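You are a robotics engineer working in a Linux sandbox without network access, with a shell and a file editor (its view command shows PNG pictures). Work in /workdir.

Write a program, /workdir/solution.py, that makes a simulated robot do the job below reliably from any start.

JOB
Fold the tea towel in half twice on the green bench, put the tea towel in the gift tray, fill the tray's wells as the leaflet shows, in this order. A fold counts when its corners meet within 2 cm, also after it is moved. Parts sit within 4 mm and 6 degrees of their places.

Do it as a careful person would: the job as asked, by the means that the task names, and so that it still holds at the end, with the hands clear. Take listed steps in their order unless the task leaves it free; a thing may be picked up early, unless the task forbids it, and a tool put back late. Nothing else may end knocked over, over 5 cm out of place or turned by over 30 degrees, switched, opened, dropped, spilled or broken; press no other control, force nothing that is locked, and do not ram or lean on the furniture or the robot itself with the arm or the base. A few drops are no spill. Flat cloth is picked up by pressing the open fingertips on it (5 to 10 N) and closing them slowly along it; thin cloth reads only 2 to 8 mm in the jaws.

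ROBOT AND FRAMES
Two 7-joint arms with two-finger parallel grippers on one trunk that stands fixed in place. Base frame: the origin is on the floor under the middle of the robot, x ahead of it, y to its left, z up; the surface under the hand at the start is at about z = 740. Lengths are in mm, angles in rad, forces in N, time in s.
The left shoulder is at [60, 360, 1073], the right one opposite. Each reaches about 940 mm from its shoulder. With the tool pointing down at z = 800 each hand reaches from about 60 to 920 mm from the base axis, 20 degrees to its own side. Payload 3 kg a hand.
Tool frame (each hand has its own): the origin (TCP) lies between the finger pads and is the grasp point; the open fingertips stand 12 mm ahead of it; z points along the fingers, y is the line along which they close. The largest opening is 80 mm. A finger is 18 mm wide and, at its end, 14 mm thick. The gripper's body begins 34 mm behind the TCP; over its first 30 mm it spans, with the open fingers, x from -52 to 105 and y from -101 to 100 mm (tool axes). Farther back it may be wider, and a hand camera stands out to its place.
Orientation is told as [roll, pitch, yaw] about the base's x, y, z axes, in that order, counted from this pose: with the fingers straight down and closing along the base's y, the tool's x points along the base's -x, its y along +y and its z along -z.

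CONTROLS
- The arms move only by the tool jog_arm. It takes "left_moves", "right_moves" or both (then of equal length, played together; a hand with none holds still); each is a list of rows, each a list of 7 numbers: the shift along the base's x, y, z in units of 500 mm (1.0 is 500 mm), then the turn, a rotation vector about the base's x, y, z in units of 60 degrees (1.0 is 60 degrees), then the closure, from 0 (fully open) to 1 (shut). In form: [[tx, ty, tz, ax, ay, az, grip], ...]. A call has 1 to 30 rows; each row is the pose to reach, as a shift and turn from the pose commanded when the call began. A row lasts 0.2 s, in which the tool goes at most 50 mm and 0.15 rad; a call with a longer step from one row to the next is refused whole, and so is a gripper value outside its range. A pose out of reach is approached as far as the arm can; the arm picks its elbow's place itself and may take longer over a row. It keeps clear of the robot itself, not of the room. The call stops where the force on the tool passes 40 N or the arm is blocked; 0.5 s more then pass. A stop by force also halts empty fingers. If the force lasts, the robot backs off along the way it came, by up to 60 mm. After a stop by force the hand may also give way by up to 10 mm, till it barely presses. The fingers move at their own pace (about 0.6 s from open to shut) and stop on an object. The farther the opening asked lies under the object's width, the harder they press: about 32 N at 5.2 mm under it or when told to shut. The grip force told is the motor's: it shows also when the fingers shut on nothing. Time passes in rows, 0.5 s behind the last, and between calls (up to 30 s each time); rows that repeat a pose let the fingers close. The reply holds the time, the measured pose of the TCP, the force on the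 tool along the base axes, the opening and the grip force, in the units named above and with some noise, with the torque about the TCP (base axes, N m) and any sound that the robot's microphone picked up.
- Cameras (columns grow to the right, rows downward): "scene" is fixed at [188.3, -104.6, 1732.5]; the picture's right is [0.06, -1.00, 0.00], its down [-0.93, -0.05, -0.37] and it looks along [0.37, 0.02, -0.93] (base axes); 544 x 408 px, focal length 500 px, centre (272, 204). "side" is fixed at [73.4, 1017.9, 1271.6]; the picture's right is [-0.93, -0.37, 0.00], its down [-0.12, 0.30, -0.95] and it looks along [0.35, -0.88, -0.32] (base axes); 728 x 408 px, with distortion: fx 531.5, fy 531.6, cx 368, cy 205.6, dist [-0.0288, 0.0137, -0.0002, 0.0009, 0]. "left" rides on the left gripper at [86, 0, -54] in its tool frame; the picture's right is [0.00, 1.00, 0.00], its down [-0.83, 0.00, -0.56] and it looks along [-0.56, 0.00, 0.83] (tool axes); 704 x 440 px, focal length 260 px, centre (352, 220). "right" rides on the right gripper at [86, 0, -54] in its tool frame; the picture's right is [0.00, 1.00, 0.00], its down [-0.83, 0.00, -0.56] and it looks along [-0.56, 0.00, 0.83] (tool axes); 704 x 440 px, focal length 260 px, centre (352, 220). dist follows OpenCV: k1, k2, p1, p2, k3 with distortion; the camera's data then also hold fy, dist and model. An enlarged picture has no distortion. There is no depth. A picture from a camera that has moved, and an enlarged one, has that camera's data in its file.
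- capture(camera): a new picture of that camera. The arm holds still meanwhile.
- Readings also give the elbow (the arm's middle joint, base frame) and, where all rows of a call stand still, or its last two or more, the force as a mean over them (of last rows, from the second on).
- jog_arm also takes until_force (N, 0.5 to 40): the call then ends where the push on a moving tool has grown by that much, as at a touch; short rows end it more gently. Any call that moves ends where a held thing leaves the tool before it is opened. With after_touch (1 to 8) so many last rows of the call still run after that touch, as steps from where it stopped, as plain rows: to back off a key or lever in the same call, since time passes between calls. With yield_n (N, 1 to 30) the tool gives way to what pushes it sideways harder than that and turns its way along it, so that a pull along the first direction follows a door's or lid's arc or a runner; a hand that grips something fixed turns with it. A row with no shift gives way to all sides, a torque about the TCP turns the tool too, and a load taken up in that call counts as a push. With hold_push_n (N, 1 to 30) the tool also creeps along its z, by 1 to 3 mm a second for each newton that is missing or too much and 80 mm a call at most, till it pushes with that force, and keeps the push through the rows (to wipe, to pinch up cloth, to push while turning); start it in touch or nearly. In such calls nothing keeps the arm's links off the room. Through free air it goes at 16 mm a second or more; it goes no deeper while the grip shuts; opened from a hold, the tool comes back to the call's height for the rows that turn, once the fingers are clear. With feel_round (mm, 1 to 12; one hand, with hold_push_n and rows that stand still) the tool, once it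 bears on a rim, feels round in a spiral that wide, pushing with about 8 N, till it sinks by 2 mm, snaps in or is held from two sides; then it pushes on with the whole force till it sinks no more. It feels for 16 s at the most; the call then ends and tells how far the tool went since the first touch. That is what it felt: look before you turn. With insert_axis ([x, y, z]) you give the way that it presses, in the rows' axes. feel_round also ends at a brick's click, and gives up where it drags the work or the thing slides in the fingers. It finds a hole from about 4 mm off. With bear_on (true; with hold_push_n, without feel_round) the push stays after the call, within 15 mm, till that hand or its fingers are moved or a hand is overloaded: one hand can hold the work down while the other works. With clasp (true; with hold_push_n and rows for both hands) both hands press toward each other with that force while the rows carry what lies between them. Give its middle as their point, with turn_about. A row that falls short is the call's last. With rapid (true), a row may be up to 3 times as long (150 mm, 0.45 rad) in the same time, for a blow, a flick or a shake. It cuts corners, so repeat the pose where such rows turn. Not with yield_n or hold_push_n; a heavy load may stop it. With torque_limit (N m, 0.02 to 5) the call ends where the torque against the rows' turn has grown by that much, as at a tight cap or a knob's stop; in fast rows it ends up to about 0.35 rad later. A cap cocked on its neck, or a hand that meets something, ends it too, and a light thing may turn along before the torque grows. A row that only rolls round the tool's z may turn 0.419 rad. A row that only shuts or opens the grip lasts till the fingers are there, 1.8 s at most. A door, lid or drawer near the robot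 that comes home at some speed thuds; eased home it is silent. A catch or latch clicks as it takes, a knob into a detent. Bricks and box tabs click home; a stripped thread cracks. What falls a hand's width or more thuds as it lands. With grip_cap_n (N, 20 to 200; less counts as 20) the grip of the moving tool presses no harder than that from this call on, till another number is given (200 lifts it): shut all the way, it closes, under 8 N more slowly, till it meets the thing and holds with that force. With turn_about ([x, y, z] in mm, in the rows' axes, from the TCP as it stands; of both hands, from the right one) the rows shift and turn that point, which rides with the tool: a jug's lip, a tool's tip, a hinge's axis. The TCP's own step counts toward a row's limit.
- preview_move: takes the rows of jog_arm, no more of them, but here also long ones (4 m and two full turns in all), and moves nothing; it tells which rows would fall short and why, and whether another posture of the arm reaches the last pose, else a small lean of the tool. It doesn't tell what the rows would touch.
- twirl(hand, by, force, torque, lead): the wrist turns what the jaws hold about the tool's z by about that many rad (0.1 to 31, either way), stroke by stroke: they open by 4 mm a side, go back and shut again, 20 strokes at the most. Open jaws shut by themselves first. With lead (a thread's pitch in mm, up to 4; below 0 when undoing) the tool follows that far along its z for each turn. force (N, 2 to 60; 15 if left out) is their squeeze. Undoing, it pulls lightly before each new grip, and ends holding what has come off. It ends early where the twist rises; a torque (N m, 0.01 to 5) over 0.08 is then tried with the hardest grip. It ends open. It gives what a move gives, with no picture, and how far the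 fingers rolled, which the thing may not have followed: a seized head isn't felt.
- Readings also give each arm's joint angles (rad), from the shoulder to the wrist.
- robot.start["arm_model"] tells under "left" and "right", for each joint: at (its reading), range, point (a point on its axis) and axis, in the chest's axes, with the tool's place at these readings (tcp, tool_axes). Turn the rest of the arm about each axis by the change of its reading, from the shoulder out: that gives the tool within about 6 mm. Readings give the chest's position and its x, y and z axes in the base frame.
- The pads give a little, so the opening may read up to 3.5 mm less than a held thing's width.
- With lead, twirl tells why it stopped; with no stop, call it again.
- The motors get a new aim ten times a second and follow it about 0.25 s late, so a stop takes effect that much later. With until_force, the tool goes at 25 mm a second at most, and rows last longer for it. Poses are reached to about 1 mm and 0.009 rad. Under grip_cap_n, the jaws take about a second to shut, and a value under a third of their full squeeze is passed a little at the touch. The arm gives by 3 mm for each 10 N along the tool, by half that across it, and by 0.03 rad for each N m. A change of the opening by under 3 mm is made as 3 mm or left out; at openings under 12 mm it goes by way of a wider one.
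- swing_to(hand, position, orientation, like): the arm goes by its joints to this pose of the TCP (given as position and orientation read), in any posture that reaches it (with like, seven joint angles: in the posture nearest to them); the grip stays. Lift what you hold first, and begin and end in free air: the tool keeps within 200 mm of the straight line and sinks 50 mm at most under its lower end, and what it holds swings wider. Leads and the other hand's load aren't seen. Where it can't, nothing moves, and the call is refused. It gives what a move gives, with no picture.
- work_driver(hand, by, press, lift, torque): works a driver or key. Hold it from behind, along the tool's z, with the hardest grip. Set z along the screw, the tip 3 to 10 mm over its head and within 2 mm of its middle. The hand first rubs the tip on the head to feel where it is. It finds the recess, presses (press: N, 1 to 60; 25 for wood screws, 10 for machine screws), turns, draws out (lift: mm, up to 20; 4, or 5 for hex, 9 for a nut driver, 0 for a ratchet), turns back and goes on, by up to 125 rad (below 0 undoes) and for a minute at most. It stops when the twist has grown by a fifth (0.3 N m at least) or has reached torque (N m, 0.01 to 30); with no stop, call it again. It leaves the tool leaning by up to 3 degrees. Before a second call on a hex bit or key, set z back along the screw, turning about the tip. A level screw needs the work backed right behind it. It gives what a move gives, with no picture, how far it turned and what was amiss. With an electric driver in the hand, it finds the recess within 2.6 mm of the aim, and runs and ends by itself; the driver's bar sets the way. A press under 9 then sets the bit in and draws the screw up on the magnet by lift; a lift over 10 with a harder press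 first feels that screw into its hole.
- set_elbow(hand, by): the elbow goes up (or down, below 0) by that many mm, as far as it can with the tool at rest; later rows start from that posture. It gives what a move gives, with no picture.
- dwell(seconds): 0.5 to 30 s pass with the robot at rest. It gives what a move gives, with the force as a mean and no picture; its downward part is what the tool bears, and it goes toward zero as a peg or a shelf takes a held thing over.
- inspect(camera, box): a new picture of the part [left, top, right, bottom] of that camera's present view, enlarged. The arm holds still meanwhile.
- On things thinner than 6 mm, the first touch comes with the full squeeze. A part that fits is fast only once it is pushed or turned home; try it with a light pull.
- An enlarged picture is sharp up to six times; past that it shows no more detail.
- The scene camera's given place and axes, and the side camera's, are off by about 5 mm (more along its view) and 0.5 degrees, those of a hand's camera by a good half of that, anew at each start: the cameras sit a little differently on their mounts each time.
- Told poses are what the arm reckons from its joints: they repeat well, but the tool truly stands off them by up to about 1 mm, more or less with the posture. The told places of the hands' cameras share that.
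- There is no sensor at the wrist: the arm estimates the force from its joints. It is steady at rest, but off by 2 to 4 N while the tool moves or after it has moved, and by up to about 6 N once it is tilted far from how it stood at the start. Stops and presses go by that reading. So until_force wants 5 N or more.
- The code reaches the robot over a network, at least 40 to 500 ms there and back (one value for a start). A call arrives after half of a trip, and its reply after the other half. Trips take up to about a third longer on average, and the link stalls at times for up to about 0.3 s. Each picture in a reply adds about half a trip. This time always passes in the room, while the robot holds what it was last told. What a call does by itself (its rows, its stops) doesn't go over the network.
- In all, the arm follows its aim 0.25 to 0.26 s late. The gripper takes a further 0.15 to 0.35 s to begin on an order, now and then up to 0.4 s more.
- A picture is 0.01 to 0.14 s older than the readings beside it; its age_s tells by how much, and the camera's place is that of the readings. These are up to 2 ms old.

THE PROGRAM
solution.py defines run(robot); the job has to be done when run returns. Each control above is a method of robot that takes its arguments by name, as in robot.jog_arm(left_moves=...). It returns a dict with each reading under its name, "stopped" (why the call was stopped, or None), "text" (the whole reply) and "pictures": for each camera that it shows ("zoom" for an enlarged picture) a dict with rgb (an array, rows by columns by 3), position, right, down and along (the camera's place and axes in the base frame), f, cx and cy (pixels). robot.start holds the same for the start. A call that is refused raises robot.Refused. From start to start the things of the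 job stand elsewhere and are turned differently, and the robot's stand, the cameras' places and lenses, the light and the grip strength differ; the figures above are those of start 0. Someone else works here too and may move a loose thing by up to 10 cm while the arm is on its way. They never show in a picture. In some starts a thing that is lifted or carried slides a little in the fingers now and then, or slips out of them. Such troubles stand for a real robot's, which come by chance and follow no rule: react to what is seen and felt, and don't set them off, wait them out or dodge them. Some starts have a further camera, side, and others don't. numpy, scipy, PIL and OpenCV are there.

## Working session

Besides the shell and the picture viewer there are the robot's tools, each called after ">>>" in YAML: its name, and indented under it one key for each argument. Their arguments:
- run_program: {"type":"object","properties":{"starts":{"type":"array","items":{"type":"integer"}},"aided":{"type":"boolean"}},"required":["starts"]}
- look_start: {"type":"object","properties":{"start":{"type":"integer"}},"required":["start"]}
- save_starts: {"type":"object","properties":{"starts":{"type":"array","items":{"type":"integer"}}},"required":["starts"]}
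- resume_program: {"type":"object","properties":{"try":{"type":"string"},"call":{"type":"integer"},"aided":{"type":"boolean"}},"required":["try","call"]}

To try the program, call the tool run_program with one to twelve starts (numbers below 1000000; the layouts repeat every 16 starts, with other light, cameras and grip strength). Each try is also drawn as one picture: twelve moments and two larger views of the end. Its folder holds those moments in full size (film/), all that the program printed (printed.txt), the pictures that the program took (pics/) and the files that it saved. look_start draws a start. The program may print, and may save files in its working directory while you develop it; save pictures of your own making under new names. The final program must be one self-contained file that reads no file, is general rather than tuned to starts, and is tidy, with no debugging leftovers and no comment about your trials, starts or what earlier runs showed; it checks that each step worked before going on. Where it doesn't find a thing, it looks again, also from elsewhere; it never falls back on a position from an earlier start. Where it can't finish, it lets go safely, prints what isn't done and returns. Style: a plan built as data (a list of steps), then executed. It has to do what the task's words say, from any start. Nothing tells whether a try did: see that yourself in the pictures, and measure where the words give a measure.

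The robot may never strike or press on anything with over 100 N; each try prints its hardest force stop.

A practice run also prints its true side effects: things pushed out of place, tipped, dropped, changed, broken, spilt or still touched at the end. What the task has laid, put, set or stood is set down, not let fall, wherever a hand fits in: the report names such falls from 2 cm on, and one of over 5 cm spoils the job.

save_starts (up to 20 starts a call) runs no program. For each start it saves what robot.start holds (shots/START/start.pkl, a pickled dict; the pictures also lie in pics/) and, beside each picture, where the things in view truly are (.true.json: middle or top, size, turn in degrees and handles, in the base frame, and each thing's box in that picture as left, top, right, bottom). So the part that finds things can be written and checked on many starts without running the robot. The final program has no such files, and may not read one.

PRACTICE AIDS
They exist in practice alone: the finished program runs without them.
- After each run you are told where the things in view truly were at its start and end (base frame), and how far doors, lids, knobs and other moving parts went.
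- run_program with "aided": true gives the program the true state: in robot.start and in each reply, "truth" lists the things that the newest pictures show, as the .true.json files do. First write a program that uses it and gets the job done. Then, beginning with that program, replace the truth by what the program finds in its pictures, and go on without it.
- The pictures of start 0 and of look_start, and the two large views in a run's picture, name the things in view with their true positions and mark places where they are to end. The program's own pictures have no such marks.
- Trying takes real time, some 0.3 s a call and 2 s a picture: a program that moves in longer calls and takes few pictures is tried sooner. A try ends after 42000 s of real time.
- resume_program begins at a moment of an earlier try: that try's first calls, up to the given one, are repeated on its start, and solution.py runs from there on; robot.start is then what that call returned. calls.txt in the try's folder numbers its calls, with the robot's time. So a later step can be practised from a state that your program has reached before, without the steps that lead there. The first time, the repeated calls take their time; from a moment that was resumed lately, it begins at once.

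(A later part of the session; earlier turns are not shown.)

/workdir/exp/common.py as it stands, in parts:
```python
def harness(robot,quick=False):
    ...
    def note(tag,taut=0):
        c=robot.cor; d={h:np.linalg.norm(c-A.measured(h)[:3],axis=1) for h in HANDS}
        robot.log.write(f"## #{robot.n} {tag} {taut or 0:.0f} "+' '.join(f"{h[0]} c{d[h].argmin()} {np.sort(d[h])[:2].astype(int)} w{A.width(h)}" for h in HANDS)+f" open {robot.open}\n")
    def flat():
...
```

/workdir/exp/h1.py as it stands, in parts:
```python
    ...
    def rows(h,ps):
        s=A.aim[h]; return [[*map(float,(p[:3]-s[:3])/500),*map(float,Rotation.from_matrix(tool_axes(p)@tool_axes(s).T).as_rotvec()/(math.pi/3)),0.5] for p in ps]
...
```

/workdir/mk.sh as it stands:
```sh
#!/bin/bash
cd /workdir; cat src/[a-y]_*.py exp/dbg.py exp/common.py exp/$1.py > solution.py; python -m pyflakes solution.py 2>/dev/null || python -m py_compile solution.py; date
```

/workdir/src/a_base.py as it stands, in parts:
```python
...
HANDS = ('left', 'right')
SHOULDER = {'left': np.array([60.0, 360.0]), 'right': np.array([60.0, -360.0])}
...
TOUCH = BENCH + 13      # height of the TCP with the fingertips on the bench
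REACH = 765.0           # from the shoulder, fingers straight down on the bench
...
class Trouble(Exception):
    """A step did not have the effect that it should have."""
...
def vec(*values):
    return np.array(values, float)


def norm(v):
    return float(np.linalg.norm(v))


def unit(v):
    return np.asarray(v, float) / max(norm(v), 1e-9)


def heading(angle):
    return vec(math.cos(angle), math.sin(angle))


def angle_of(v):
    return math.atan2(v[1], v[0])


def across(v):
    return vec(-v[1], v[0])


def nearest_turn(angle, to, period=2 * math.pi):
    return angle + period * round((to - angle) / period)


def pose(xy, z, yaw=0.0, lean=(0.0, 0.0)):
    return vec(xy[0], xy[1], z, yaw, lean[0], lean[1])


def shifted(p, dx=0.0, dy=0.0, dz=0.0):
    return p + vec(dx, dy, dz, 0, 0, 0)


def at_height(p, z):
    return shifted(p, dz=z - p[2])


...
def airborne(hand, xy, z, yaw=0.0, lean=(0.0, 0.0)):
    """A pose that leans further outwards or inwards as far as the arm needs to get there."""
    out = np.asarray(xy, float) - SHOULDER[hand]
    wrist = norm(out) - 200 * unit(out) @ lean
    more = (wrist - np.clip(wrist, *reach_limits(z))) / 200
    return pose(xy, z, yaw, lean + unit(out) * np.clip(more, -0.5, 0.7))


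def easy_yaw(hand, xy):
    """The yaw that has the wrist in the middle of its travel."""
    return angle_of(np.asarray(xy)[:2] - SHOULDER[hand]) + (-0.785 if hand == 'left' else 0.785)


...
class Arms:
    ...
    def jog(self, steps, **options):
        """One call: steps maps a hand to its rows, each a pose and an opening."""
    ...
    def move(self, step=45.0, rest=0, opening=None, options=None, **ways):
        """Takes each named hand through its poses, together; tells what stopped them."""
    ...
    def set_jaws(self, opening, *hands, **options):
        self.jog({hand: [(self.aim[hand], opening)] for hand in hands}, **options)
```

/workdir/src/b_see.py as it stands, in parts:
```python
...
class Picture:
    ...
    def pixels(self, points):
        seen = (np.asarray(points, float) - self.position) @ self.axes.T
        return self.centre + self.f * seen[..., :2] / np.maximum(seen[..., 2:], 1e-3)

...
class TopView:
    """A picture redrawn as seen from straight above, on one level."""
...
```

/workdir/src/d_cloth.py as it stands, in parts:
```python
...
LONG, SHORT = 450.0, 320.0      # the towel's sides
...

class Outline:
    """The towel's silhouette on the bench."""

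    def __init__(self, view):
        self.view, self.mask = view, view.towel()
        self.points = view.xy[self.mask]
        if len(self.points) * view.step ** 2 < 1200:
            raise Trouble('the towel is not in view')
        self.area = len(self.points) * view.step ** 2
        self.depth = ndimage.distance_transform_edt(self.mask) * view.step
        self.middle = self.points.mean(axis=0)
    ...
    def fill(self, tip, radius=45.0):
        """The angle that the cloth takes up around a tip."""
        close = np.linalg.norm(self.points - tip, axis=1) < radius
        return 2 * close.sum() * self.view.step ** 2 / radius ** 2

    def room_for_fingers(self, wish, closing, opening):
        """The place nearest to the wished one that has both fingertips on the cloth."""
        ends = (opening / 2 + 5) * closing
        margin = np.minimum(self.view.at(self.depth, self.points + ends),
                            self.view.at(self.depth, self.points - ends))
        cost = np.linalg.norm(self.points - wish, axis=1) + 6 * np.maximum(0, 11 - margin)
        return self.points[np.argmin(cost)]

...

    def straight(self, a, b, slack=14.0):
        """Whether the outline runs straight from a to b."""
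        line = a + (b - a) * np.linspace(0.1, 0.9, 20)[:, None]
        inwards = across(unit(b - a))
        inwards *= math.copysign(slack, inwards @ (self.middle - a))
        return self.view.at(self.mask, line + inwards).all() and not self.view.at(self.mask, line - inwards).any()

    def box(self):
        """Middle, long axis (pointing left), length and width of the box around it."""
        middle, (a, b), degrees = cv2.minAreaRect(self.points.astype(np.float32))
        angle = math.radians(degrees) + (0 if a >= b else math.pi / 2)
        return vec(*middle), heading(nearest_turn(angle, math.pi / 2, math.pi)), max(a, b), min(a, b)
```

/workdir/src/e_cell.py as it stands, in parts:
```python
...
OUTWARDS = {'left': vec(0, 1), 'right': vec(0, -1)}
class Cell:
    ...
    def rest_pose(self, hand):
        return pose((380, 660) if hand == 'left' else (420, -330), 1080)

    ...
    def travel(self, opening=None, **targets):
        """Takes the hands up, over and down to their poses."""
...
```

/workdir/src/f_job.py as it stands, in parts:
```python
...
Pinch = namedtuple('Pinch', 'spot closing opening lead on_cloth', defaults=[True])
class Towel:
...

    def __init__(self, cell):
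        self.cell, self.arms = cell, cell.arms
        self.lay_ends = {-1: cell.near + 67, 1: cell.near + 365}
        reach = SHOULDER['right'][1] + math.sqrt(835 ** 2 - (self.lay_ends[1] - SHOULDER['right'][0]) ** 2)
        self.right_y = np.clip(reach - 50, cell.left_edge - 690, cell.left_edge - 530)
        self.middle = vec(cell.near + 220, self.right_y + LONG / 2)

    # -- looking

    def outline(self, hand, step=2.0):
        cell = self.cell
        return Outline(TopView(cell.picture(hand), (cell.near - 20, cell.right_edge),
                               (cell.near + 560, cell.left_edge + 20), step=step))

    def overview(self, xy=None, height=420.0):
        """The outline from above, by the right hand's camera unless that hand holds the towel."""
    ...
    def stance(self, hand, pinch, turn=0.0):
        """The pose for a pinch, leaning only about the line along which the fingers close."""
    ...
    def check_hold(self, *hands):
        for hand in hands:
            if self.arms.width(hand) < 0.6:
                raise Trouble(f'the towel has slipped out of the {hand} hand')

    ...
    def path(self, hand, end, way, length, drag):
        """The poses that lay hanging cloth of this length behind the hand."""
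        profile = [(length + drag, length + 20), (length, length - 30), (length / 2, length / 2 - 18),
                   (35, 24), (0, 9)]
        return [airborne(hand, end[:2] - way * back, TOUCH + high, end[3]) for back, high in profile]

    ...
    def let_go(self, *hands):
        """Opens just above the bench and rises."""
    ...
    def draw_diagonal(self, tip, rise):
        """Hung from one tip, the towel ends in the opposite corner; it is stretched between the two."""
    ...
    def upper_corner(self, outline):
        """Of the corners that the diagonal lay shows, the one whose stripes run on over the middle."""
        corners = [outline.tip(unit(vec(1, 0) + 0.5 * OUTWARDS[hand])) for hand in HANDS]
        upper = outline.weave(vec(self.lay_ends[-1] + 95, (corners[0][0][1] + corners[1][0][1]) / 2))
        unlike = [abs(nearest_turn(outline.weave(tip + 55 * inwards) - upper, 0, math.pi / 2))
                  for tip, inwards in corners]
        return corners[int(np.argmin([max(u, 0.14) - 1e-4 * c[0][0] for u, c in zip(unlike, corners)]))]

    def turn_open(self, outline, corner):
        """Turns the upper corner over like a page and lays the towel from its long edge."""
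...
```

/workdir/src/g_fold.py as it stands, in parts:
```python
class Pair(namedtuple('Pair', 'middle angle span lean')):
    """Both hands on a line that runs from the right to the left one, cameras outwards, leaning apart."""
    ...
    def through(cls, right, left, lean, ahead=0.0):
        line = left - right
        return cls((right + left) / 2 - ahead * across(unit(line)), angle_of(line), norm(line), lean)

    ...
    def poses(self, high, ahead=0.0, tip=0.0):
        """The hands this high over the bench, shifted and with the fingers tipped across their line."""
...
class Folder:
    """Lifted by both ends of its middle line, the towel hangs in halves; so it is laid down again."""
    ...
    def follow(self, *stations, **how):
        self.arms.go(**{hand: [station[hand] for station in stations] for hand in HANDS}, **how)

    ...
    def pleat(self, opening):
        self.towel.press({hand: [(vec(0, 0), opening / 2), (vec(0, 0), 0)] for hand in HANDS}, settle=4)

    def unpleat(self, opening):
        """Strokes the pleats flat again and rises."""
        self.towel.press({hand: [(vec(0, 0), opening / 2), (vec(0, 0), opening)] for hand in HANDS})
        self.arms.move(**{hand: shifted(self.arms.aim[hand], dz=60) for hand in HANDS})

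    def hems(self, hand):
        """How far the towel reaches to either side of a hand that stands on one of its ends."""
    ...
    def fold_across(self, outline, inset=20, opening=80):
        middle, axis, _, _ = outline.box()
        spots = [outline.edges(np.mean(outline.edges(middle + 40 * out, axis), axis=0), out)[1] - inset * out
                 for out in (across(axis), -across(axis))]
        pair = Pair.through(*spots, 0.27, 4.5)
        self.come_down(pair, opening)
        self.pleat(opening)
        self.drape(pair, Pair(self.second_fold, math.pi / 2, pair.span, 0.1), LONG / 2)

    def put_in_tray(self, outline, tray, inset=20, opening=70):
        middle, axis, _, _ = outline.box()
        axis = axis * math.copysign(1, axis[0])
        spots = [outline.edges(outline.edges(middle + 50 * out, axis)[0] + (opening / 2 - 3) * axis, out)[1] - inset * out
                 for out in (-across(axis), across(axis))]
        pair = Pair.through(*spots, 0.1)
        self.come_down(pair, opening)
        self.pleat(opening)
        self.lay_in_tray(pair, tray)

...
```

View /workdir/v/a.png

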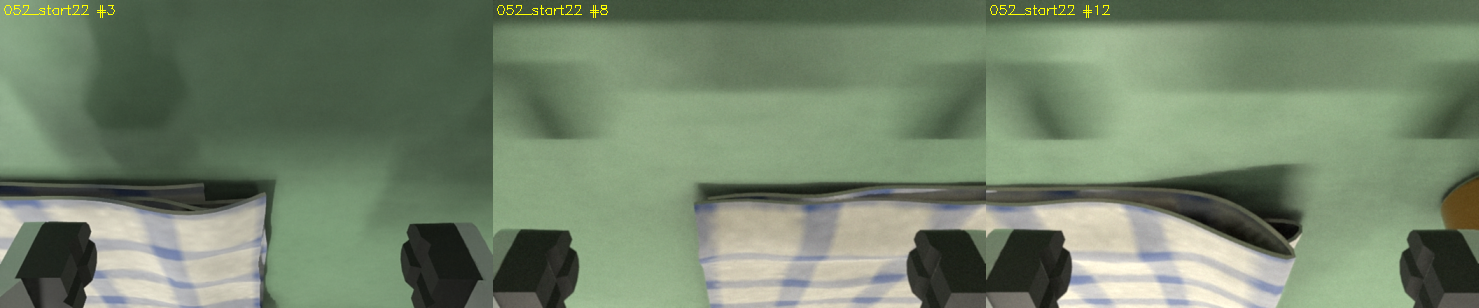

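```bash
cd /workdir; grep -l rapid exp/*.py; grep -n "rapid" exp/*.py | cut -c1-330; for d in runs/*; do [ -d $d/pics ] && echo -n "$(basename $d) "; done; echo; cat exp/f1.py | cut -c1-260; cat exp/f3.py | cut -c1-260; nproc; df -h /workdir | tail -1
```

```text
003_start0 028_start1 028_start10 028_start11 028_start12 028_start14 028_start2 028_start3 028_start5 028_start7 028_start8 029_start12 029_start3 029_start7 030_start22 031_start22 032_start22 033_start22 034_start22 035_start22 036_start22 037_start22 038_start22 039_start22 040_start22 041_start22 042_start22 043_start22 044_start22 045_start22 046_start22 047_start22 048_start22 049_start22 050_start22 051_start22 052_start22 053_start11 053_start14 053_start4 053_start9 
def run(robot):
    robot,cell,t,A,note,look,flat=harness(robot)
    t.let_go(*HANDS)
    o=look(); m,ax,L,W=o.box()
    def err(o):
        m,ax,L,W=o.box(); c=robot.cor[:,:2]; d=m-c.mean(0); robot.log.write(f"## box-truth {d.round(1)} L {L:.0f} W {W:.0f}\n")
    err(o)
    cell.calibrate('left',m+ax*80); robot.log.write(f"## mount {cell.mount['left'].round(4)}\n")
    cell.travel(left=cell.rest_pose('left'))
    cell.calibrate('right',m-ax*110); robot.log.write(f"## mount {cell.mount['right'].round(4)}\n")
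    o=look(); err(o)
    t.fold_lengthwise(o); o=look(vec(cell.near+210,cell.left_edge-485)); gaps(robot,'fold1')
    cell.travel(left=cell.rest_pose('left'))
    t.fold_across(o)
    cell.travel(right=cell.viewpoint('right',vec(cell.near+200,cell.left_edge-620),300)); o=t.outline('right'); gaps(robot,'fold2')
    A.move(right=shifted(A.aim['right'],dz=10))
def run(robot):
    robot,cell,t,A,note,look,flat=harness(robot)
    A.move(left=cell.rest_pose('left')); robot.capture(camera='right')
    for k,(off,w,inset,push,rows) in enumerate(((0,40,20,7,2),(0,40,20,7,2),(60,30,20,7,2),(-60,40,40,7,2),(30,56,25,7,3),(-30,40,20,7,8),(90,40,30,12,2),(0,56,30,7,3))):
        c=robot.cor[:,:2].copy(); mR=(c[0]+c[1])/2; mL=(c[2]+c[3])/2; e=unit(mL-mR); n=-across(e)
        sp={'right':mR+inset*e+off*n,'left':mL-inset*e+off*n}
        st={'right':pose(sp['right'],TOUCH+4,angle_of(e)),'left':pose(sp['left'],TOUCH+4,angle_of(-e))}
        A.opening.update(left=w,right=w)
        A.go(step=40,**{h:[at_height(st[h],max(A.aim[h][2],790)),at_height(st[h],790),st[h]] for h in HANDS},rest=1)
        t.press({h:[(vec(0,0),w*(1-(i+1)/rows)) for i in range(rows)] for h in HANDS},push=push,settle=3)
        d=(robot.cor[:,:2]-c)@n; wl,wr=A.width('left'),A.width('right')
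        q={h:A.measured(h)[:2] for h in HANDS}; cc=robot.cor[:,:2]
        robot.log.write(f"## #{robot.n} off{off} w{w} in{inset} push{push} rows{rows}: R {d[0]:.0f} {d[1]:.0f} w{wr} asym {((cc[0]+cc[1])/2-q['right'])@n+off:.1f} | L {d[3]:.0f} {d[2]:.0f} w{wl} asym {((cc[2]+cc[3])/2-q['left'])@n+off:.1f} top {robot.T['tea to
        for h in HANDS: robot.capture(camera=h)
        t.press({h:[(vec(0,0),(w+6)*(i+1)/2) for i in range(2)] for h in HANDS},push=push,settle=1)
        A.move(**{h:shifted(A.aim[h],dz=35) for h in HANDS})
        robot.log.write(f"##     after {flat()}\n")
2
/dev/vda        252G  2.2G   79G   3% /
```

```bash
cd /workdir; python - <<'E'
s=open('src/d_cloth.py').read()
i=s.index("    def straight("); j=s.index("    def box(")
s=s[:i]+s[j:]
s+='''
    def corners(self):
        """For each corner of the box, by hand and side: its place, the way inwards, how much cloth it lacks."""
        middle, axis, length, width = self.box()
        corners = {}
        for hand, end in zip(HANDS, (axis, -axis)):
            for side in -1, 1:
                place = middle + end * length / 2 - side * across(axis) * width / 2
                nearest = self.points[np.argmin(np.linalg.norm(self.points - place, axis=1))]
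                diagonal = unit(side * across(axis) - end)
                corners[hand, side] = Corner(place, unit(nearest - place + 8 * diagonal), norm(nearest - place))
        return corners
'''
s=s.replace('''

class Outline:''','''
Corner = namedtuple('Corner', 'place inwards lack')


class Outline:''')
open('src/d_cloth.py','w').write(s)

s=open('src/f_job.py').read()
old=s[s.index("        self.lay_ends = "):s.index("    # -- looking")]
s=s.replace(old,'''        near_hem = max(cell.near + np.interp(cell.near, [330, 430], [45, 20]), 305)
        self.hems = {-1: near_hem, 1: near_hem + SHORT}
        self.lay_ends = {-1: self.hems[-1] + 22, 1: self.hems[1]}
        reach = SHOULDER['right'][1] + math.sqrt(REACH ** 2 - (self.hems[1] - 40 - SHOULDER['right'][0]) ** 2)
        self.right_y = np.clip(reach - 20, cell.left_edge - 690, cell.left_edge - 530)
        self.middle = vec(near_hem + SHORT / 2, self.right_y + LONG / 2)

''')
open('src/f_job.py','w').write(s)
s=open('src/g_fold.py').read()
s=s.replace("Pair.through(*spots, 0.27, 4.5)","Pair.through(*spots, 0.25, 4.5)").replace("pair.span, 0.1)","pair.span, pair.lean)").replace("Pair.through(*spots, 0.1)","Pair.through(*spots, 0.25)")
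open('src/g_fold.py','w').write(s)
E
cat >> exp/common.py <<'E'
def spy_views(robot,t):
    views=[]; pic=t.cell.picture; last={}
    def picture(h): last['p']=pic(h); return last['p']
    t.cell.picture=picture
    def keep(o,tag):
        p=last['p']; m=o.box()[0]; v=TopView(p,m-(200,265),m+(200,265),step=2.0)
        at=(p.pixels(np.dstack([v.xy,np.full(v.xy.shape[:2],742)]))-0.5).clip(-9999,9999).astype(np.float32)
        im=np.clip(cv2.remap(np.ascontiguousarray(p.rgb),at,None,cv2.INTER_LINEAR)*1.2,0,255).astype(np.uint8)[:200,:265].copy()
        if robot.cor is not None:
            for c in robot.cor: i=(c[:2]-v.low)/2; cv2.circle(im,(int(i[1]),int(i[0])),3,(255,0,0),-1)
        im=np.ascontiguousarray(im[::-1,::-1]); cv2.putText(im,f'#{robot.n} {tag}',(3,12),0,0.42,(255,255,0)); views.append(im)
        cv2.imwrite('views.png',np.hstack(views)[...,::-1])
    return keep
E
cat > views.py <<'E'
# views.py run cols [starts]
import sys,glob,cv2,numpy as np
cols=int(sys.argv[2]); rows=[]
for f in sorted(glob.glob(f'/workdir/runs/{sys.argv[1]}_start*/views.png')):
    s=f.split('start')[1].split('/')[0]
    if len(sys.argv)>3 and s not in sys.argv[3].split(','): continue
    im=cv2.imread(f); n=im.shape[1]//265; im=np.hstack([im,np.zeros((200,265*(-n%cols),3),np.uint8)])
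    for k in range(0,im.shape[1],265*cols): r=im[:,k:k+265*cols].copy(); cv2.putText(r,s,(3,195),0,0.6,(255,255,255),2); rows.append(r)
cv2.imwrite('/workdir/v/a.png',np.vstack(rows)); print(len(rows))
E
cat > exp/t5.py <<'E'
def run(robot):
    robot,cell,t,A,note,look,flat=harness(robot); F=Folder(t); keep=spy_views(robot,t)
    k0=int(robot.start['left_position'][0]*10); RAPID=k0%2
    def see(tag):
        o=t.overview(); _,_,L,W=o.box(); print(f"{tag} box {L:.0f} {W:.0f} area {o.area/1440:.0f} lack",[round(c.lack) for c in o.corners().values()],flat()); keep(o,tag); return o
    def best(o):
        tips=[o.tip(heading(a)) for a in np.arange(0,2*math.pi,math.pi/6)]
        return max(tips,key=lambda t:norm(t[0]-o.middle)-70*o.fill(t[0]))
    def put_down():
        held=[h for h in HANDS if A.opening[h]==0 and A.width(h)>0.6]
        for h in HANDS:
            if h not in held: A.move(opening=80,**{h:shifted(A.aim[h],dz=60 if A.aim[h][2]<900 else 1)}); A.move(**{h:[at_height(A.aim[h],max(A.aim[h][2],1000)),cell.rest_pose(h)]})
        if held and max(A.aim[h][2] for h in held)>TOUCH+60:
            if len(held)==1:
                h=held[0]; A.move(step=30,**{h:t.path(h,pose(t.middle+OUTWARDS[h]*170,0,A.aim[h][3]),OUTWARDS[h],360,0)})
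            else: A.move(step=30,**{h:airborne(h,(t.middle[0],A.aim[h][1]),TOUCH+20,A.aim[h][3]) for h in held})
        t.let_go(*HANDS)
    def relay(o,side,way):
        C=o.corners(); _,axis,_,_=o.box(); inw=side*across(axis); w=50
        sp=[o.room_for_fingers(C[h,side].place+e*22+inw*42,inw,w) for h,e in (('right',axis),('left',-axis))]
        pair=Pair.through(*sp,0); st={h:t.stance(h,Pinch(s,inw,w,inw)) for h,s in zip(('right','left'),sp)}
        pair=pair._replace(angle=angle_of(axis)); P=pair.poses(6)
        for h,s in zip(('right','left'),sp): P[h][:2]=s; P[h][4:]=st[h][4:]
        cell.travel(opening=w,**P); F.pleat(w); note('pinch')
        if min(A.width(h) for h in HANDS)<1.2: F.unpleat(w); raise Trouble('empty')
        length=279; back=-way; end=Pair(vec(t.hems[way]+back*(41 if way==side else 35),t.right_y+225),math.pi/2,pair.span-8,0)
        drag=min(40,t.hems[-1]-cell.near) if way>0 else 40
        F.follow(pair._replace(middle=pair.middle+inw*110).poses(170),end.poses(length+5,back*(length+drag)),step=40,rest=3,within=30); t.check_hold(*HANDS)
        A.move(step=8,options={'until_force':5.5},left=shifted(A.aim['left'],dy=25)); taut=A.aim['left'][1]-A.aim['right'][1]
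        end=end._replace(span=taut-10); F.follow(end.poses(length+5,back*(length+drag)),rest=3); note('hang',taut)
        if RAPID:
            st=[end.poses(h,back*(d+drag*f)) for h,d,f in ((length-45,length-50,0.3),(135,140,0),(80,85,0),(45,50,0),(25,25,0),(12,8,0),(8,0,0))]
            A.jog({h:[(s[h],0) for s in st] for h in HANDS},rapid=True)
        else: F.follow(end.poses(length-35,back*length),end.poses(length/2-18,back*length/2),end.poses(24,back*35),end.poses(8),step=30)
        t.check_hold(*HANDS)
        if way==side: F.unpleat(w+4)
        else:
            A.set_jaws(34,*HANDS); A.move(step=12,**{h:[shifted(A.aim[h],dz=-5.5),shifted(A.aim[h],dx=way*75,dz=-5.5),shifted(A.aim[h],dx=way*75,dz=50)] for h in HANDS})
        A.opening.update(left=80,right=80)
    def sweep(cs):
        ways={}
        for h,c in cs.items():
            yaw=nearest_turn(angle_of(c.inwards),easy_yaw(h,c.place),math.pi)
            ps=[airborne(h,c.place+c.inwards*d,TOUCH+1.5,yaw) for d in (min(2*c.lack+28,150),-12)]
            ways[h]=[shifted(p,dz=7*norm(p[4:])) for p in ps]
        cell.travel(opening=6,**{h:shifted(w[0],dz=10) for h,w in ways.items()})
        A.move(step=10,**{h:[w[0],w[0],w[1]] for h,w in ways.items()}); A.move(**{h:shifted(A.aim[h],dz=50) for h in ways}); A.opening.update(left=80,right=80)
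    o=look((cell.near+200,cell.left_edge-420),False); tip=best(o); passes=0; first=True; print('rapid',RAPID)
    while A.reading['time']<430:
        try:
            _,ax,L,W=o.box()
            if not(o.area>0.7*144000 and 405<L<480 and 270<W<350 and abs(ax[0])<0.35):
                cell.travel(right=cell.rest_pose('right'))
                taut=t.draw_diagonal(tip,6 if first else 0); first=False; note('draw',taut); t.let_go('left'); o=look(say=False)
                tip=t.upper_corner(o)
                if taut<470: t.let_go(*HANDS); continue
                taut=t.turn_open(o,tip); note(f'open',taut); t.let_go(*HANDS)
                if taut is None: continue
                o=see('opened'); tip=best(o); continue
            C=o.corners(); bad={s:sum(C[h,s].lack for h in HANDS) for s in (-1,1)}
            if max(c.lack for c in C.values())<6 and L>448 and W>317:
                print('FLAT',flat())
                if passes>=3: return
            side=min(bad,key=bad.get); way=-side if (passes+k0//2)%3 else side; passes+=1
            relay(o,side,way); o=see(f's{side} '+('same' if way==side else 'flip'))
            C=o.corners(); did=False
            for s in (-1,1):
                cs={h:C[h,s] for h in HANDS if C[h,s].lack>=6}
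                if cs: sweep(cs); did=True
            if did: o=see('swept')
            tip=best(o)
        except Trouble as e:
            note('TROUBLE '+str(e)); put_down(); o=see('trouble'); tip=best(o)
E
./mk.sh t5
```

```text
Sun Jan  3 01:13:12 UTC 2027
```

>>> run_program:
  starts: [0,4,6,9,12,13,16,22]
  aided: true

```text
start 0: the program ran to its end; ended at 470 s after 185 calls; force stops 0; side effects: none; picture: runs/054_start0/film.png
truly, at the start (base frame, mm): tea towel middle [498.0, 166.0, 758.0], its own corners [[425.0, 119.0, 741.0], [477.0, 52.0, 741.0], [505.0, 241.0, 741.0], [437.0, 270.0, 742.0]], 26% lying open; green bench top [695.0, -50.0, 740.0], turned 90.0 degrees; gift tray top [500.0, -293.0, 744.0], turned 90.0 degrees; copper cup middle [760.0, -293.0, 770.0], turned -135.0 degrees; copper cup middle [707.0, -95.0, 770.0], turned 84.0 degrees; tea tin middle [729.0, -210.0, 775.0], turned -135.0 degrees; pocket flask middle [740.0, -418.0, 820.0], turned -178.0 degrees; gift tray middle [500.0, -330.0, 757.0], turned -90.0 degrees
truly, at the end (base frame, mm): tea towel middle [515.0, 332.0, 743.0], its own corners [[425.0, 155.0, 741.0], [651.0, 109.0, 741.0], [667.0, 563.0, 750.0], [383.0, 512.0, 741.0]], 89% lying open; green bench top [695.0, -50.0, 740.0], turned 90.0 degrees; gift tray top [500.0, -293.0, 744.0], turned 90.0 degrees; copper cup middle [760.0, -293.0, 770.0], turned -135.0 degrees; copper cup middle [707.0, -95.0, 770.0], turned 84.0 degrees; tea tin middle [729.0, -210.0, 775.0], turned -135.0 degrees; pocket flask middle [740.0, -418.0, 820.0], turned -178.0 degrees

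start 4: the program ran to its end; ended at 439 s after 138 calls; force stops 0; side effects: none; picture: runs/054_start4/film.png
truly, at the start (base frame, mm): tea towel middle [423.0, 206.0, 757.0], its own corners [[384.0, 123.0, 741.0], [470.0, 92.0, 741.0], [375.0, 312.0, 741.0], [327.0, 231.0, 748.0]], 29% lying open; green bench top [595.0, 50.0, 740.0], turned 90.0 degrees; gift tray top [400.0, -193.0, 744.0], turned 90.0 degrees; copper cup middle [655.0, -164.0, 770.0], turned 138.0 degrees; copper cup middle [638.0, 12.0, 770.0], turned -98.0 degrees; tea tin middle [488.0, -7.0, 775.0], turned 15.0 degrees; pocket flask middle [666.0, -290.0, 820.0], turned -115.0 degrees; gift tray middle [400.0, -230.0, 757.0], turned -90.0 degrees; large mug box middle [890.0, -390.0, 840.0], turned -88.0 degrees; gift leaflet middle [842.0, -62.0, 873.0], turned -93.0 degrees; large mug box middle [890.0, -500.0, 840.0], turned -91.0 degrees
truly, at the end (base frame, mm): tea towel middle [443.0, 338.0, 743.0], its own corners [[322.0, 139.0, 754.0], [537.0, 85.0, 741.0], [586.0, 532.0, 741.0], [397.0, 584.0, 745.0]], 80% lying open; green bench top [595.0, 50.0, 740.0], turned 90.0 degrees; gift tray top [400.0, -193.0, 744.0], turned 90.0 degrees; copper cup middle [655.0, -164.0, 770.0], turned 138.0 degrees; copper cup middle [638.0, 12.0, 770.0], turned -98.0 degrees; tea tin middle [488.0, -7.0, 775.0], turned 15.0 degrees; pocket flask middle [666.0, -290.0, 820.0], turned -115.0 degrees

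start 6: the program ran to its end; ended at 437 s after 183 calls; force stops 0; side effects: none; picture: runs/054_start6/film.png
truly, at the start (base frame, mm): tea towel middle [489.0, 156.0, 758.0], its own corners [[401.0, 120.0, 741.0], [460.0, 44.0, 741.0], [519.0, 269.0, 741.0], [532.0, 320.0, 741.0]], 28% lying open; green bench top [695.0, -50.0, 740.0], turned 90.0 degrees; gift tray top [500.0, -293.0, 744.0], turned 90.0 degrees; copper cup middle [791.0, -47.0, 770.0], turned 67.0 degrees; copper cup middle [595.0, -81.0, 770.0], turned 21.0 degrees; tea tin middle [729.0, -365.0, 775.0], turned -179.0 degrees; pocket flask middle [743.0, -196.0, 820.0], turned 31.0 degrees; gift tray middle [500.0, -330.0, 757.0], turned -90.0 degrees
truly, at the end (base frame, mm): tea towel middle [613.0, 286.0, 748.0], its own corners [[718.0, 44.0, 751.0], [433.0, 132.0, 747.0], [665.0, 376.0, 741.0], [567.0, 407.0, 741.0]], 53% lying open; green bench top [695.0, -50.0, 740.0], turned 90.0 degrees; gift tray top [500.0, -293.0, 744.0], turned 90.0 degrees; copper cup middle [791.0, -47.0, 770.0], turned 67.0 degrees; copper cup middle [595.0, -81.0, 770.0], turned 21.0 degrees; tea tin middle [729.0, -365.0, 775.0], turned -179.0 degrees; pocket flask middle [743.0, -196.0, 820.0], turned 31.0 degrees

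start 9: the program crashed; ended at 310 s after 120 calls; force stops 0; side effects: gt towel on the floor; picture: runs/054_start9/film.png
truly, at the start (base frame, mm): tea towel middle [618.0, 42.0, 757.0], its own corners [[529.0, 1.0, 741.0], [578.0, -72.0, 741.0], [660.0, 151.0, 741.0], [642.0, 190.0, 741.0]], 26% lying open; green bench top [795.0, -100.0, 740.0], turned 90.0 degrees; gift tray top [600.0, -343.0, 744.0], turned 90.0 degrees; copper cup middle [803.0, -202.0, 770.0], turned -45.0 degrees; copper cup middle [733.0, -113.0, 770.0], turned -43.0 degrees; tea tin middle [883.0, -505.0, 775.0], turned 59.0 degrees; pocket flask middle [805.0, -439.0, 820.0], turned 115.0 degrees; gift tray middle [600.0, -380.0, 757.0], turned -90.0 degrees
truly, at the end (base frame, mm): tea towel middle [390.0, 6.0, 16.0], its own corners [[453.0, 58.0, 1.0], [383.0, -211.0, 2.0], [460.0, 74.0, 13.0], [281.0, 152.0, 8.0]], 20% lying open; green bench top [795.0, -100.0, 740.0], turned 90.0 degrees; gift tray top [600.0, -343.0, 744.0], turned 90.0 degrees; copper cup middle [803.0, -202.0, 770.0], turned -45.0 degrees; copper cup middle [730.0, -113.0, 770.0], turned -42.0 degrees; tea tin middle [883.0, -505.0, 775.0], turned 59.0 degrees; pocket flask middle [805.0, -439.0, 820.0], turned 115.0 degrees
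Traceback (most recent call last):
  File "solution.py", line 1239, in run
    if did: o=see('swept')
              ~~~^^^^^^^^^
  File "solution.py", line 1174, in see
    o=t.overview(); _,_,L,W=o.box(); print(f"{tag} box {L:.0f} {W:.0f} area {o.area/1440:.0f} lack",[round(c.lack) for c in o.corners().values()],flat()); keep(o,tag); return o
  File "solution.py", line 596, in overview
    return self.outline('right', 1.5)
           ~~~~~~~~~~~~^^^^^^^^^^^^^^
  File "solution.py", line 584, in outline
    return Outline(TopView(cell.picture(hand), (cell.near - 20, cell.right_edge),
  File "solution.py", line 437, in __init__
    raise Trouble('the towel is not in view')
<run_path>.Trouble: the towel is not in view

During handling of the above exception, another exception occurred:

Traceback (most recent call last):
  File "solution.py", line 1242, in run
    note('TROUBLE '+str(e)); put_down(); o=see('trouble'); tip=best(o)
                                           ~~~^^^^^^^^^^^
  File "solution.py", line 1174, in see
    o=t.overview(); _,_,L,W=o.box(); print(f"{tag} box {L:.0f} {W:.0f} area {o.area/1440:.0f} lack",[round(c.lack) for c in o.corners().values()],flat()); keep(o,tag); return o
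  File "solution.py", line 596, in overview
    return self.outline('right', 1.5)
           ~~~~~~~~~~~~^^^^^^^^^^^^^^
  File "solution.py", line 584, in outline
    return Outline(TopView(cell.picture(hand), (cell.near - 20, cell.right_edge),
  File "solution.py", line 437, in __init__
    raise Trouble('the towel is not in view')
<run_path>.Trouble: the towel is not in view

start 12: the program crashed; ended at 197 s after 77 calls; force stops 0; side effects: none; picture: runs/054_start12/film.png
truly, at the start (base frame, mm): tea towel middle [414.0, 227.0, 755.0], its own corners [[376.0, 155.0, 741.0], [448.0, 114.0, 745.0], [373.0, 339.0, 741.0], [305.0, 349.0, 741.0]], 30% lying open; green bench top [645.0, 0.0, 740.0], turned 90.0 degrees; gift tray top [450.0, -243.0, 744.0], turned 90.0 degrees; copper cup middle [716.0, -53.0, 770.0], turned -96.0 degrees; copper cup middle [708.0, -138.0, 770.0], turned 49.0 degrees; tea tin middle [730.0, -265.0, 775.0], turned 8.0 degrees; pocket flask middle [619.0, -82.0, 820.0], turned 153.0 degrees; gift tray middle [450.0, -280.0, 757.0], turned -90.0 degrees; gift leaflet middle [900.0, -50.0, 873.0], turned -90.0 degrees; large mug box middle [940.0, -440.0, 840.0], turned -88.0 degrees
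truly, at the end (base frame, mm): tea towel middle [396.0, 359.0, 745.0], its own corners [[306.0, 564.0, 750.0], [501.0, 477.0, 748.0], [567.0, 158.0, 741.0], [309.0, 138.0, 744.0]], 69% lying open; green bench top [645.0, 0.0, 740.0], turned 90.0 degrees; gift tray top [450.0, -243.0, 744.0], turned 90.0 degrees; copper cup middle [716.0, -53.0, 770.0], turned -96.0 degrees; copper cup middle [708.0, -138.0, 770.0], turned 49.0 degrees; tea tin middle [730.0, -265.0, 775.0], turned 8.0 degrees; pocket flask middle [619.0, -82.0, 820.0], turned 153.0 degrees; gift tray middle [450.0, -280.0, 757.0], turned -90.0 degrees
Traceback (most recent call last):
  File "solution.py", line 1234, in run
    relay(o,side,way); o=see(f's{side} '+('same' if way==side else 'flip'))
                         ~~~^^^^^^^^^^^^^^^^^^^^^^^^^^^^^^^^^^^^^^^^^^^^^^^
  File "solution.py", line 1174, in see
    o=t.overview(); _,_,L,W=o.box(); print(f"{tag} box {L:.0f} {W:.0f} area {o.area/1440:.0f} lack",[round(c.lack) for c in o.corners().values()],flat()); keep(o,tag); return o
  File "solution.py", line 594, in overview
    cell.travel(left=cell.rest_pose('left'),
    ~~~~~~~~~~~^^^^^^^^^^^^^^^^^^^^^^^^^^^^^
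  File "solution.py", line 553, in travel
    self.arms.go(rest=1, opening=opening, **ways)
    ~~~~~~~~~~~~^^^^^^^^^^^^^^^^^^^^^^^^^^^^^^^^^
  File "solution.py", line 186, in go
    raise Trouble(f'the {hand} hand stayed {miss:.0f} mm short: {stopped}')
<run_path>.Trouble: the left hand stayed 336 mm short: None

During handling of the above exception, another exception occurred:

Traceback (most recent call last):
  File "solution.py", line 1242, in run
    note('TROUBLE '+str(e)); put_down(); o=see('trouble'); tip=best(o)
                                           ~~~^^^^^^^^^^^
  File "solution.py", line 1174, in see
    o=t.overview(); _,_,L,W=o.box(); print(f"{tag} box {L:.0f} {W:.0f} area {o.area/1440:.0f} lack",[round(c.lack) for c in o.corners().values()],flat()); keep(o,tag); return o
  File "solution.py", line 594, in overview
    cell.travel(left=cell.rest_pose('left'),
    ~~~~~~~~~~~^^^^^^^^^^^^^^^^^^^^^^^^^^^^^
  File "solution.py", line 553, in travel
    self.arms.go(rest=1, opening=opening, **ways)
    ~~~~~~~~~~~~^^^^^^^^^^^^^^^^^^^^^^^^^^^^^^^^^
  File "solution.py", line 186, in go
    raise Trouble(f'the {hand} hand stayed {miss:.0f} mm short: {stopped}')
<run_path>.Trouble: the left hand stayed 336 mm short: None

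start 13: the program ran to its end; ended at 486 s after 162 calls; force stops 0; side effects: none; picture: runs/054_start13/film.png
truly, at the start (base frame, mm): tea towel middle [535.0, 164.0, 758.0], its own corners [[487.0, 84.0, 741.0], [578.0, 65.0, 742.0], [505.0, 246.0, 741.0], [397.0, 157.0, 743.0]], 27% lying open; green bench top [695.0, -50.0, 740.0], turned 90.0 degrees; gift tray top [500.0, -293.0, 744.0], turned 90.0 degrees; copper cup middle [558.0, -52.0, 770.0], turned 6.0 degrees; copper cup middle [664.0, -107.0, 770.0], turned -70.0 degrees; tea tin middle [743.0, -363.0, 775.0], turned -110.0 degrees; pocket flask middle [721.0, -209.0, 820.0], turned -83.0 degrees; gift tray middle [500.0, -330.0, 757.0], turned -90.0 degrees; gift leaflet middle [917.0, -194.0, 873.0], turned -90.0 degrees
truly, at the end (base frame, mm): tea towel middle [652.0, 304.0, 752.0], its own corners [[488.0, 250.0, 743.0], [706.0, 52.0, 747.0], [707.0, 478.0, 750.0], [673.0, 479.0, 741.0]], 42% lying open; green bench top [695.0, -50.0, 740.0], turned 90.0 degrees; gift tray top [500.0, -293.0, 744.0], turned 90.0 degrees; copper cup middle [558.0, -52.0, 770.0], turned 6.0 degrees; copper cup middle [664.0, -107.0, 770.0], turned -70.0 degrees; tea tin middle [743.0, -363.0, 775.0], turned -110.0 degrees; pocket flask middle [721.0, -209.0, 820.0], turned -83.0 degrees

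start 16: the program crashed; ended at 204 s after 73 calls; force stops 0; side effects: none; picture: runs/054_start16/film.png
truly, at the start (base frame, mm): tea towel middle [498.0, 166.0, 758.0], its own corners [[425.0, 119.0, 741.0], [477.0, 52.0, 741.0], [505.0, 241.0, 741.0], [437.0, 270.0, 742.0]], 26% lying open; green bench top [695.0, -50.0, 740.0], turned 90.0 degrees; gift tray top [500.0, -293.0, 744.0], turned 90.0 degrees; copper cup middle [760.0, -293.0, 770.0], turned -135.0 degrees; copper cup middle [707.0, -95.0, 770.0], turned 84.0 degrees; tea tin middle [729.0, -210.0, 775.0], turned -135.0 degrees; pocket flask middle [740.0, -418.0, 820.0], turned -178.0 degrees; gift tray middle [500.0, -330.0, 757.0], turned -90.0 degrees
truly, at the end (base frame, mm): tea towel middle [575.0, 290.0, 743.0], its own corners [[437.0, 59.0, 741.0], [711.0, 77.0, 741.0], [718.0, 519.0, 746.0], [410.0, 507.0, 743.0]], 89% lying open; green bench top [695.0, -50.0, 740.0], turned 90.0 degrees; gift tray top [500.0, -293.0, 744.0], turned 90.0 degrees; copper cup middle [760.0, -293.0, 770.0], turned -135.0 degrees; copper cup middle [707.0, -95.0, 770.0], turned 84.0 degrees; tea tin middle [729.0, -210.0, 775.0], turned -135.0 degrees; pocket flask middle [740.0, -418.0, 820.0], turned -178.0 degrees
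Traceback (most recent call last):
  File "solution.py", line 1234, in run
    relay(o,side,way); o=see(f's{side} '+('same' if way==side else 'flip'))
    ~~~~~^^^^^^^^^^^^
  File "solution.py", line 1194, in relay
    if min(A.width(h) for h in HANDS)<1.2: F.unpleat(w); raise Trouble('empty')
                                                         ^^^^^^^^^^^^^^^^^^^^^^
<run_path>.Trouble: empty

During handling of the above exception, another exception occurred:

Traceback (most recent call last):
  File "solution.py", line 1242, in run
    note('TROUBLE '+str(e)); put_down(); o=see('trouble'); tip=best(o)
                                           ~~~^^^^^^^^^^^
  File "solution.py", line 1174, in see
    o=t.overview(); _,_,L,W=o.box(); print(f"{tag} box {L:.0f} {W:.0f} area {o.area/1440:.0f} lack",[round(c.lack) for c in o.corners().values()],flat()); keep(o,tag); return o
  File "solution.py", line 594, in overview
    cell.travel(left=cell.rest_pose('left'),
    ~~~~~~~~~~~^^^^^^^^^^^^^^^^^^^^^^^^^^^^^
  File "solution.py", line 553, in travel
    self.arms.go(rest=1, opening=opening, **ways)
    ~~~~~~~~~~~~^^^^^^^^^^^^^^^^^^^^^^^^^^^^^^^^^
  File "solution.py", line 186, in go
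    raise Trouble(f'the {hand} hand stayed {miss:.0f} mm short: {stopped}')
<run_path>.Trouble: the right hand stayed 52 mm short: None

start 22: the program ran to its end; ended at 451 s after 158 calls; force stops 1, the hardest at 48 N; side effects: none; picture: runs/054_start22/film.png
truly, at the start (base frame, mm): tea towel middle [489.0, 156.0, 758.0], its own corners [[401.0, 120.0, 741.0], [460.0, 44.0, 741.0], [519.0, 269.0, 741.0], [532.0, 320.0, 741.0]], 28% lying open; green bench top [695.0, -50.0, 740.0], turned 90.0 degrees; gift tray top [500.0, -293.0, 744.0], turned 90.0 degrees; copper cup middle [791.0, -47.0, 770.0], turned 67.0 degrees; copper cup middle [595.0, -81.0, 770.0], turned 21.0 degrees; tea tin middle [729.0, -365.0, 775.0], turned -179.0 degrees; pocket flask middle [743.0, -196.0, 820.0], turned 31.0 degrees; gift tray middle [500.0, -330.0, 757.0], turned -90.0 degrees
truly, at the end (base frame, mm): tea towel middle [587.0, 280.0, 741.0], its own corners [[694.0, 53.0, 747.0], [477.0, 98.0, 741.0], [438.0, 513.0, 741.0], [702.0, 503.0, 743.0]], 89% lying open; green bench top [695.0, -50.0, 740.0], turned 90.0 degrees; gift tray top [500.0, -293.0, 744.0], turned 90.0 degrees; copper cup middle [791.0, -47.0, 770.0], turned 67.0 degrees; copper cup middle [595.0, -81.0, 770.0], turned 21.0 degrees; tea tin middle [729.0, -365.0, 775.0], turned -179.0 degrees; pocket flask middle [743.0, -196.0, 820.0], turned 31.0 degrees
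```

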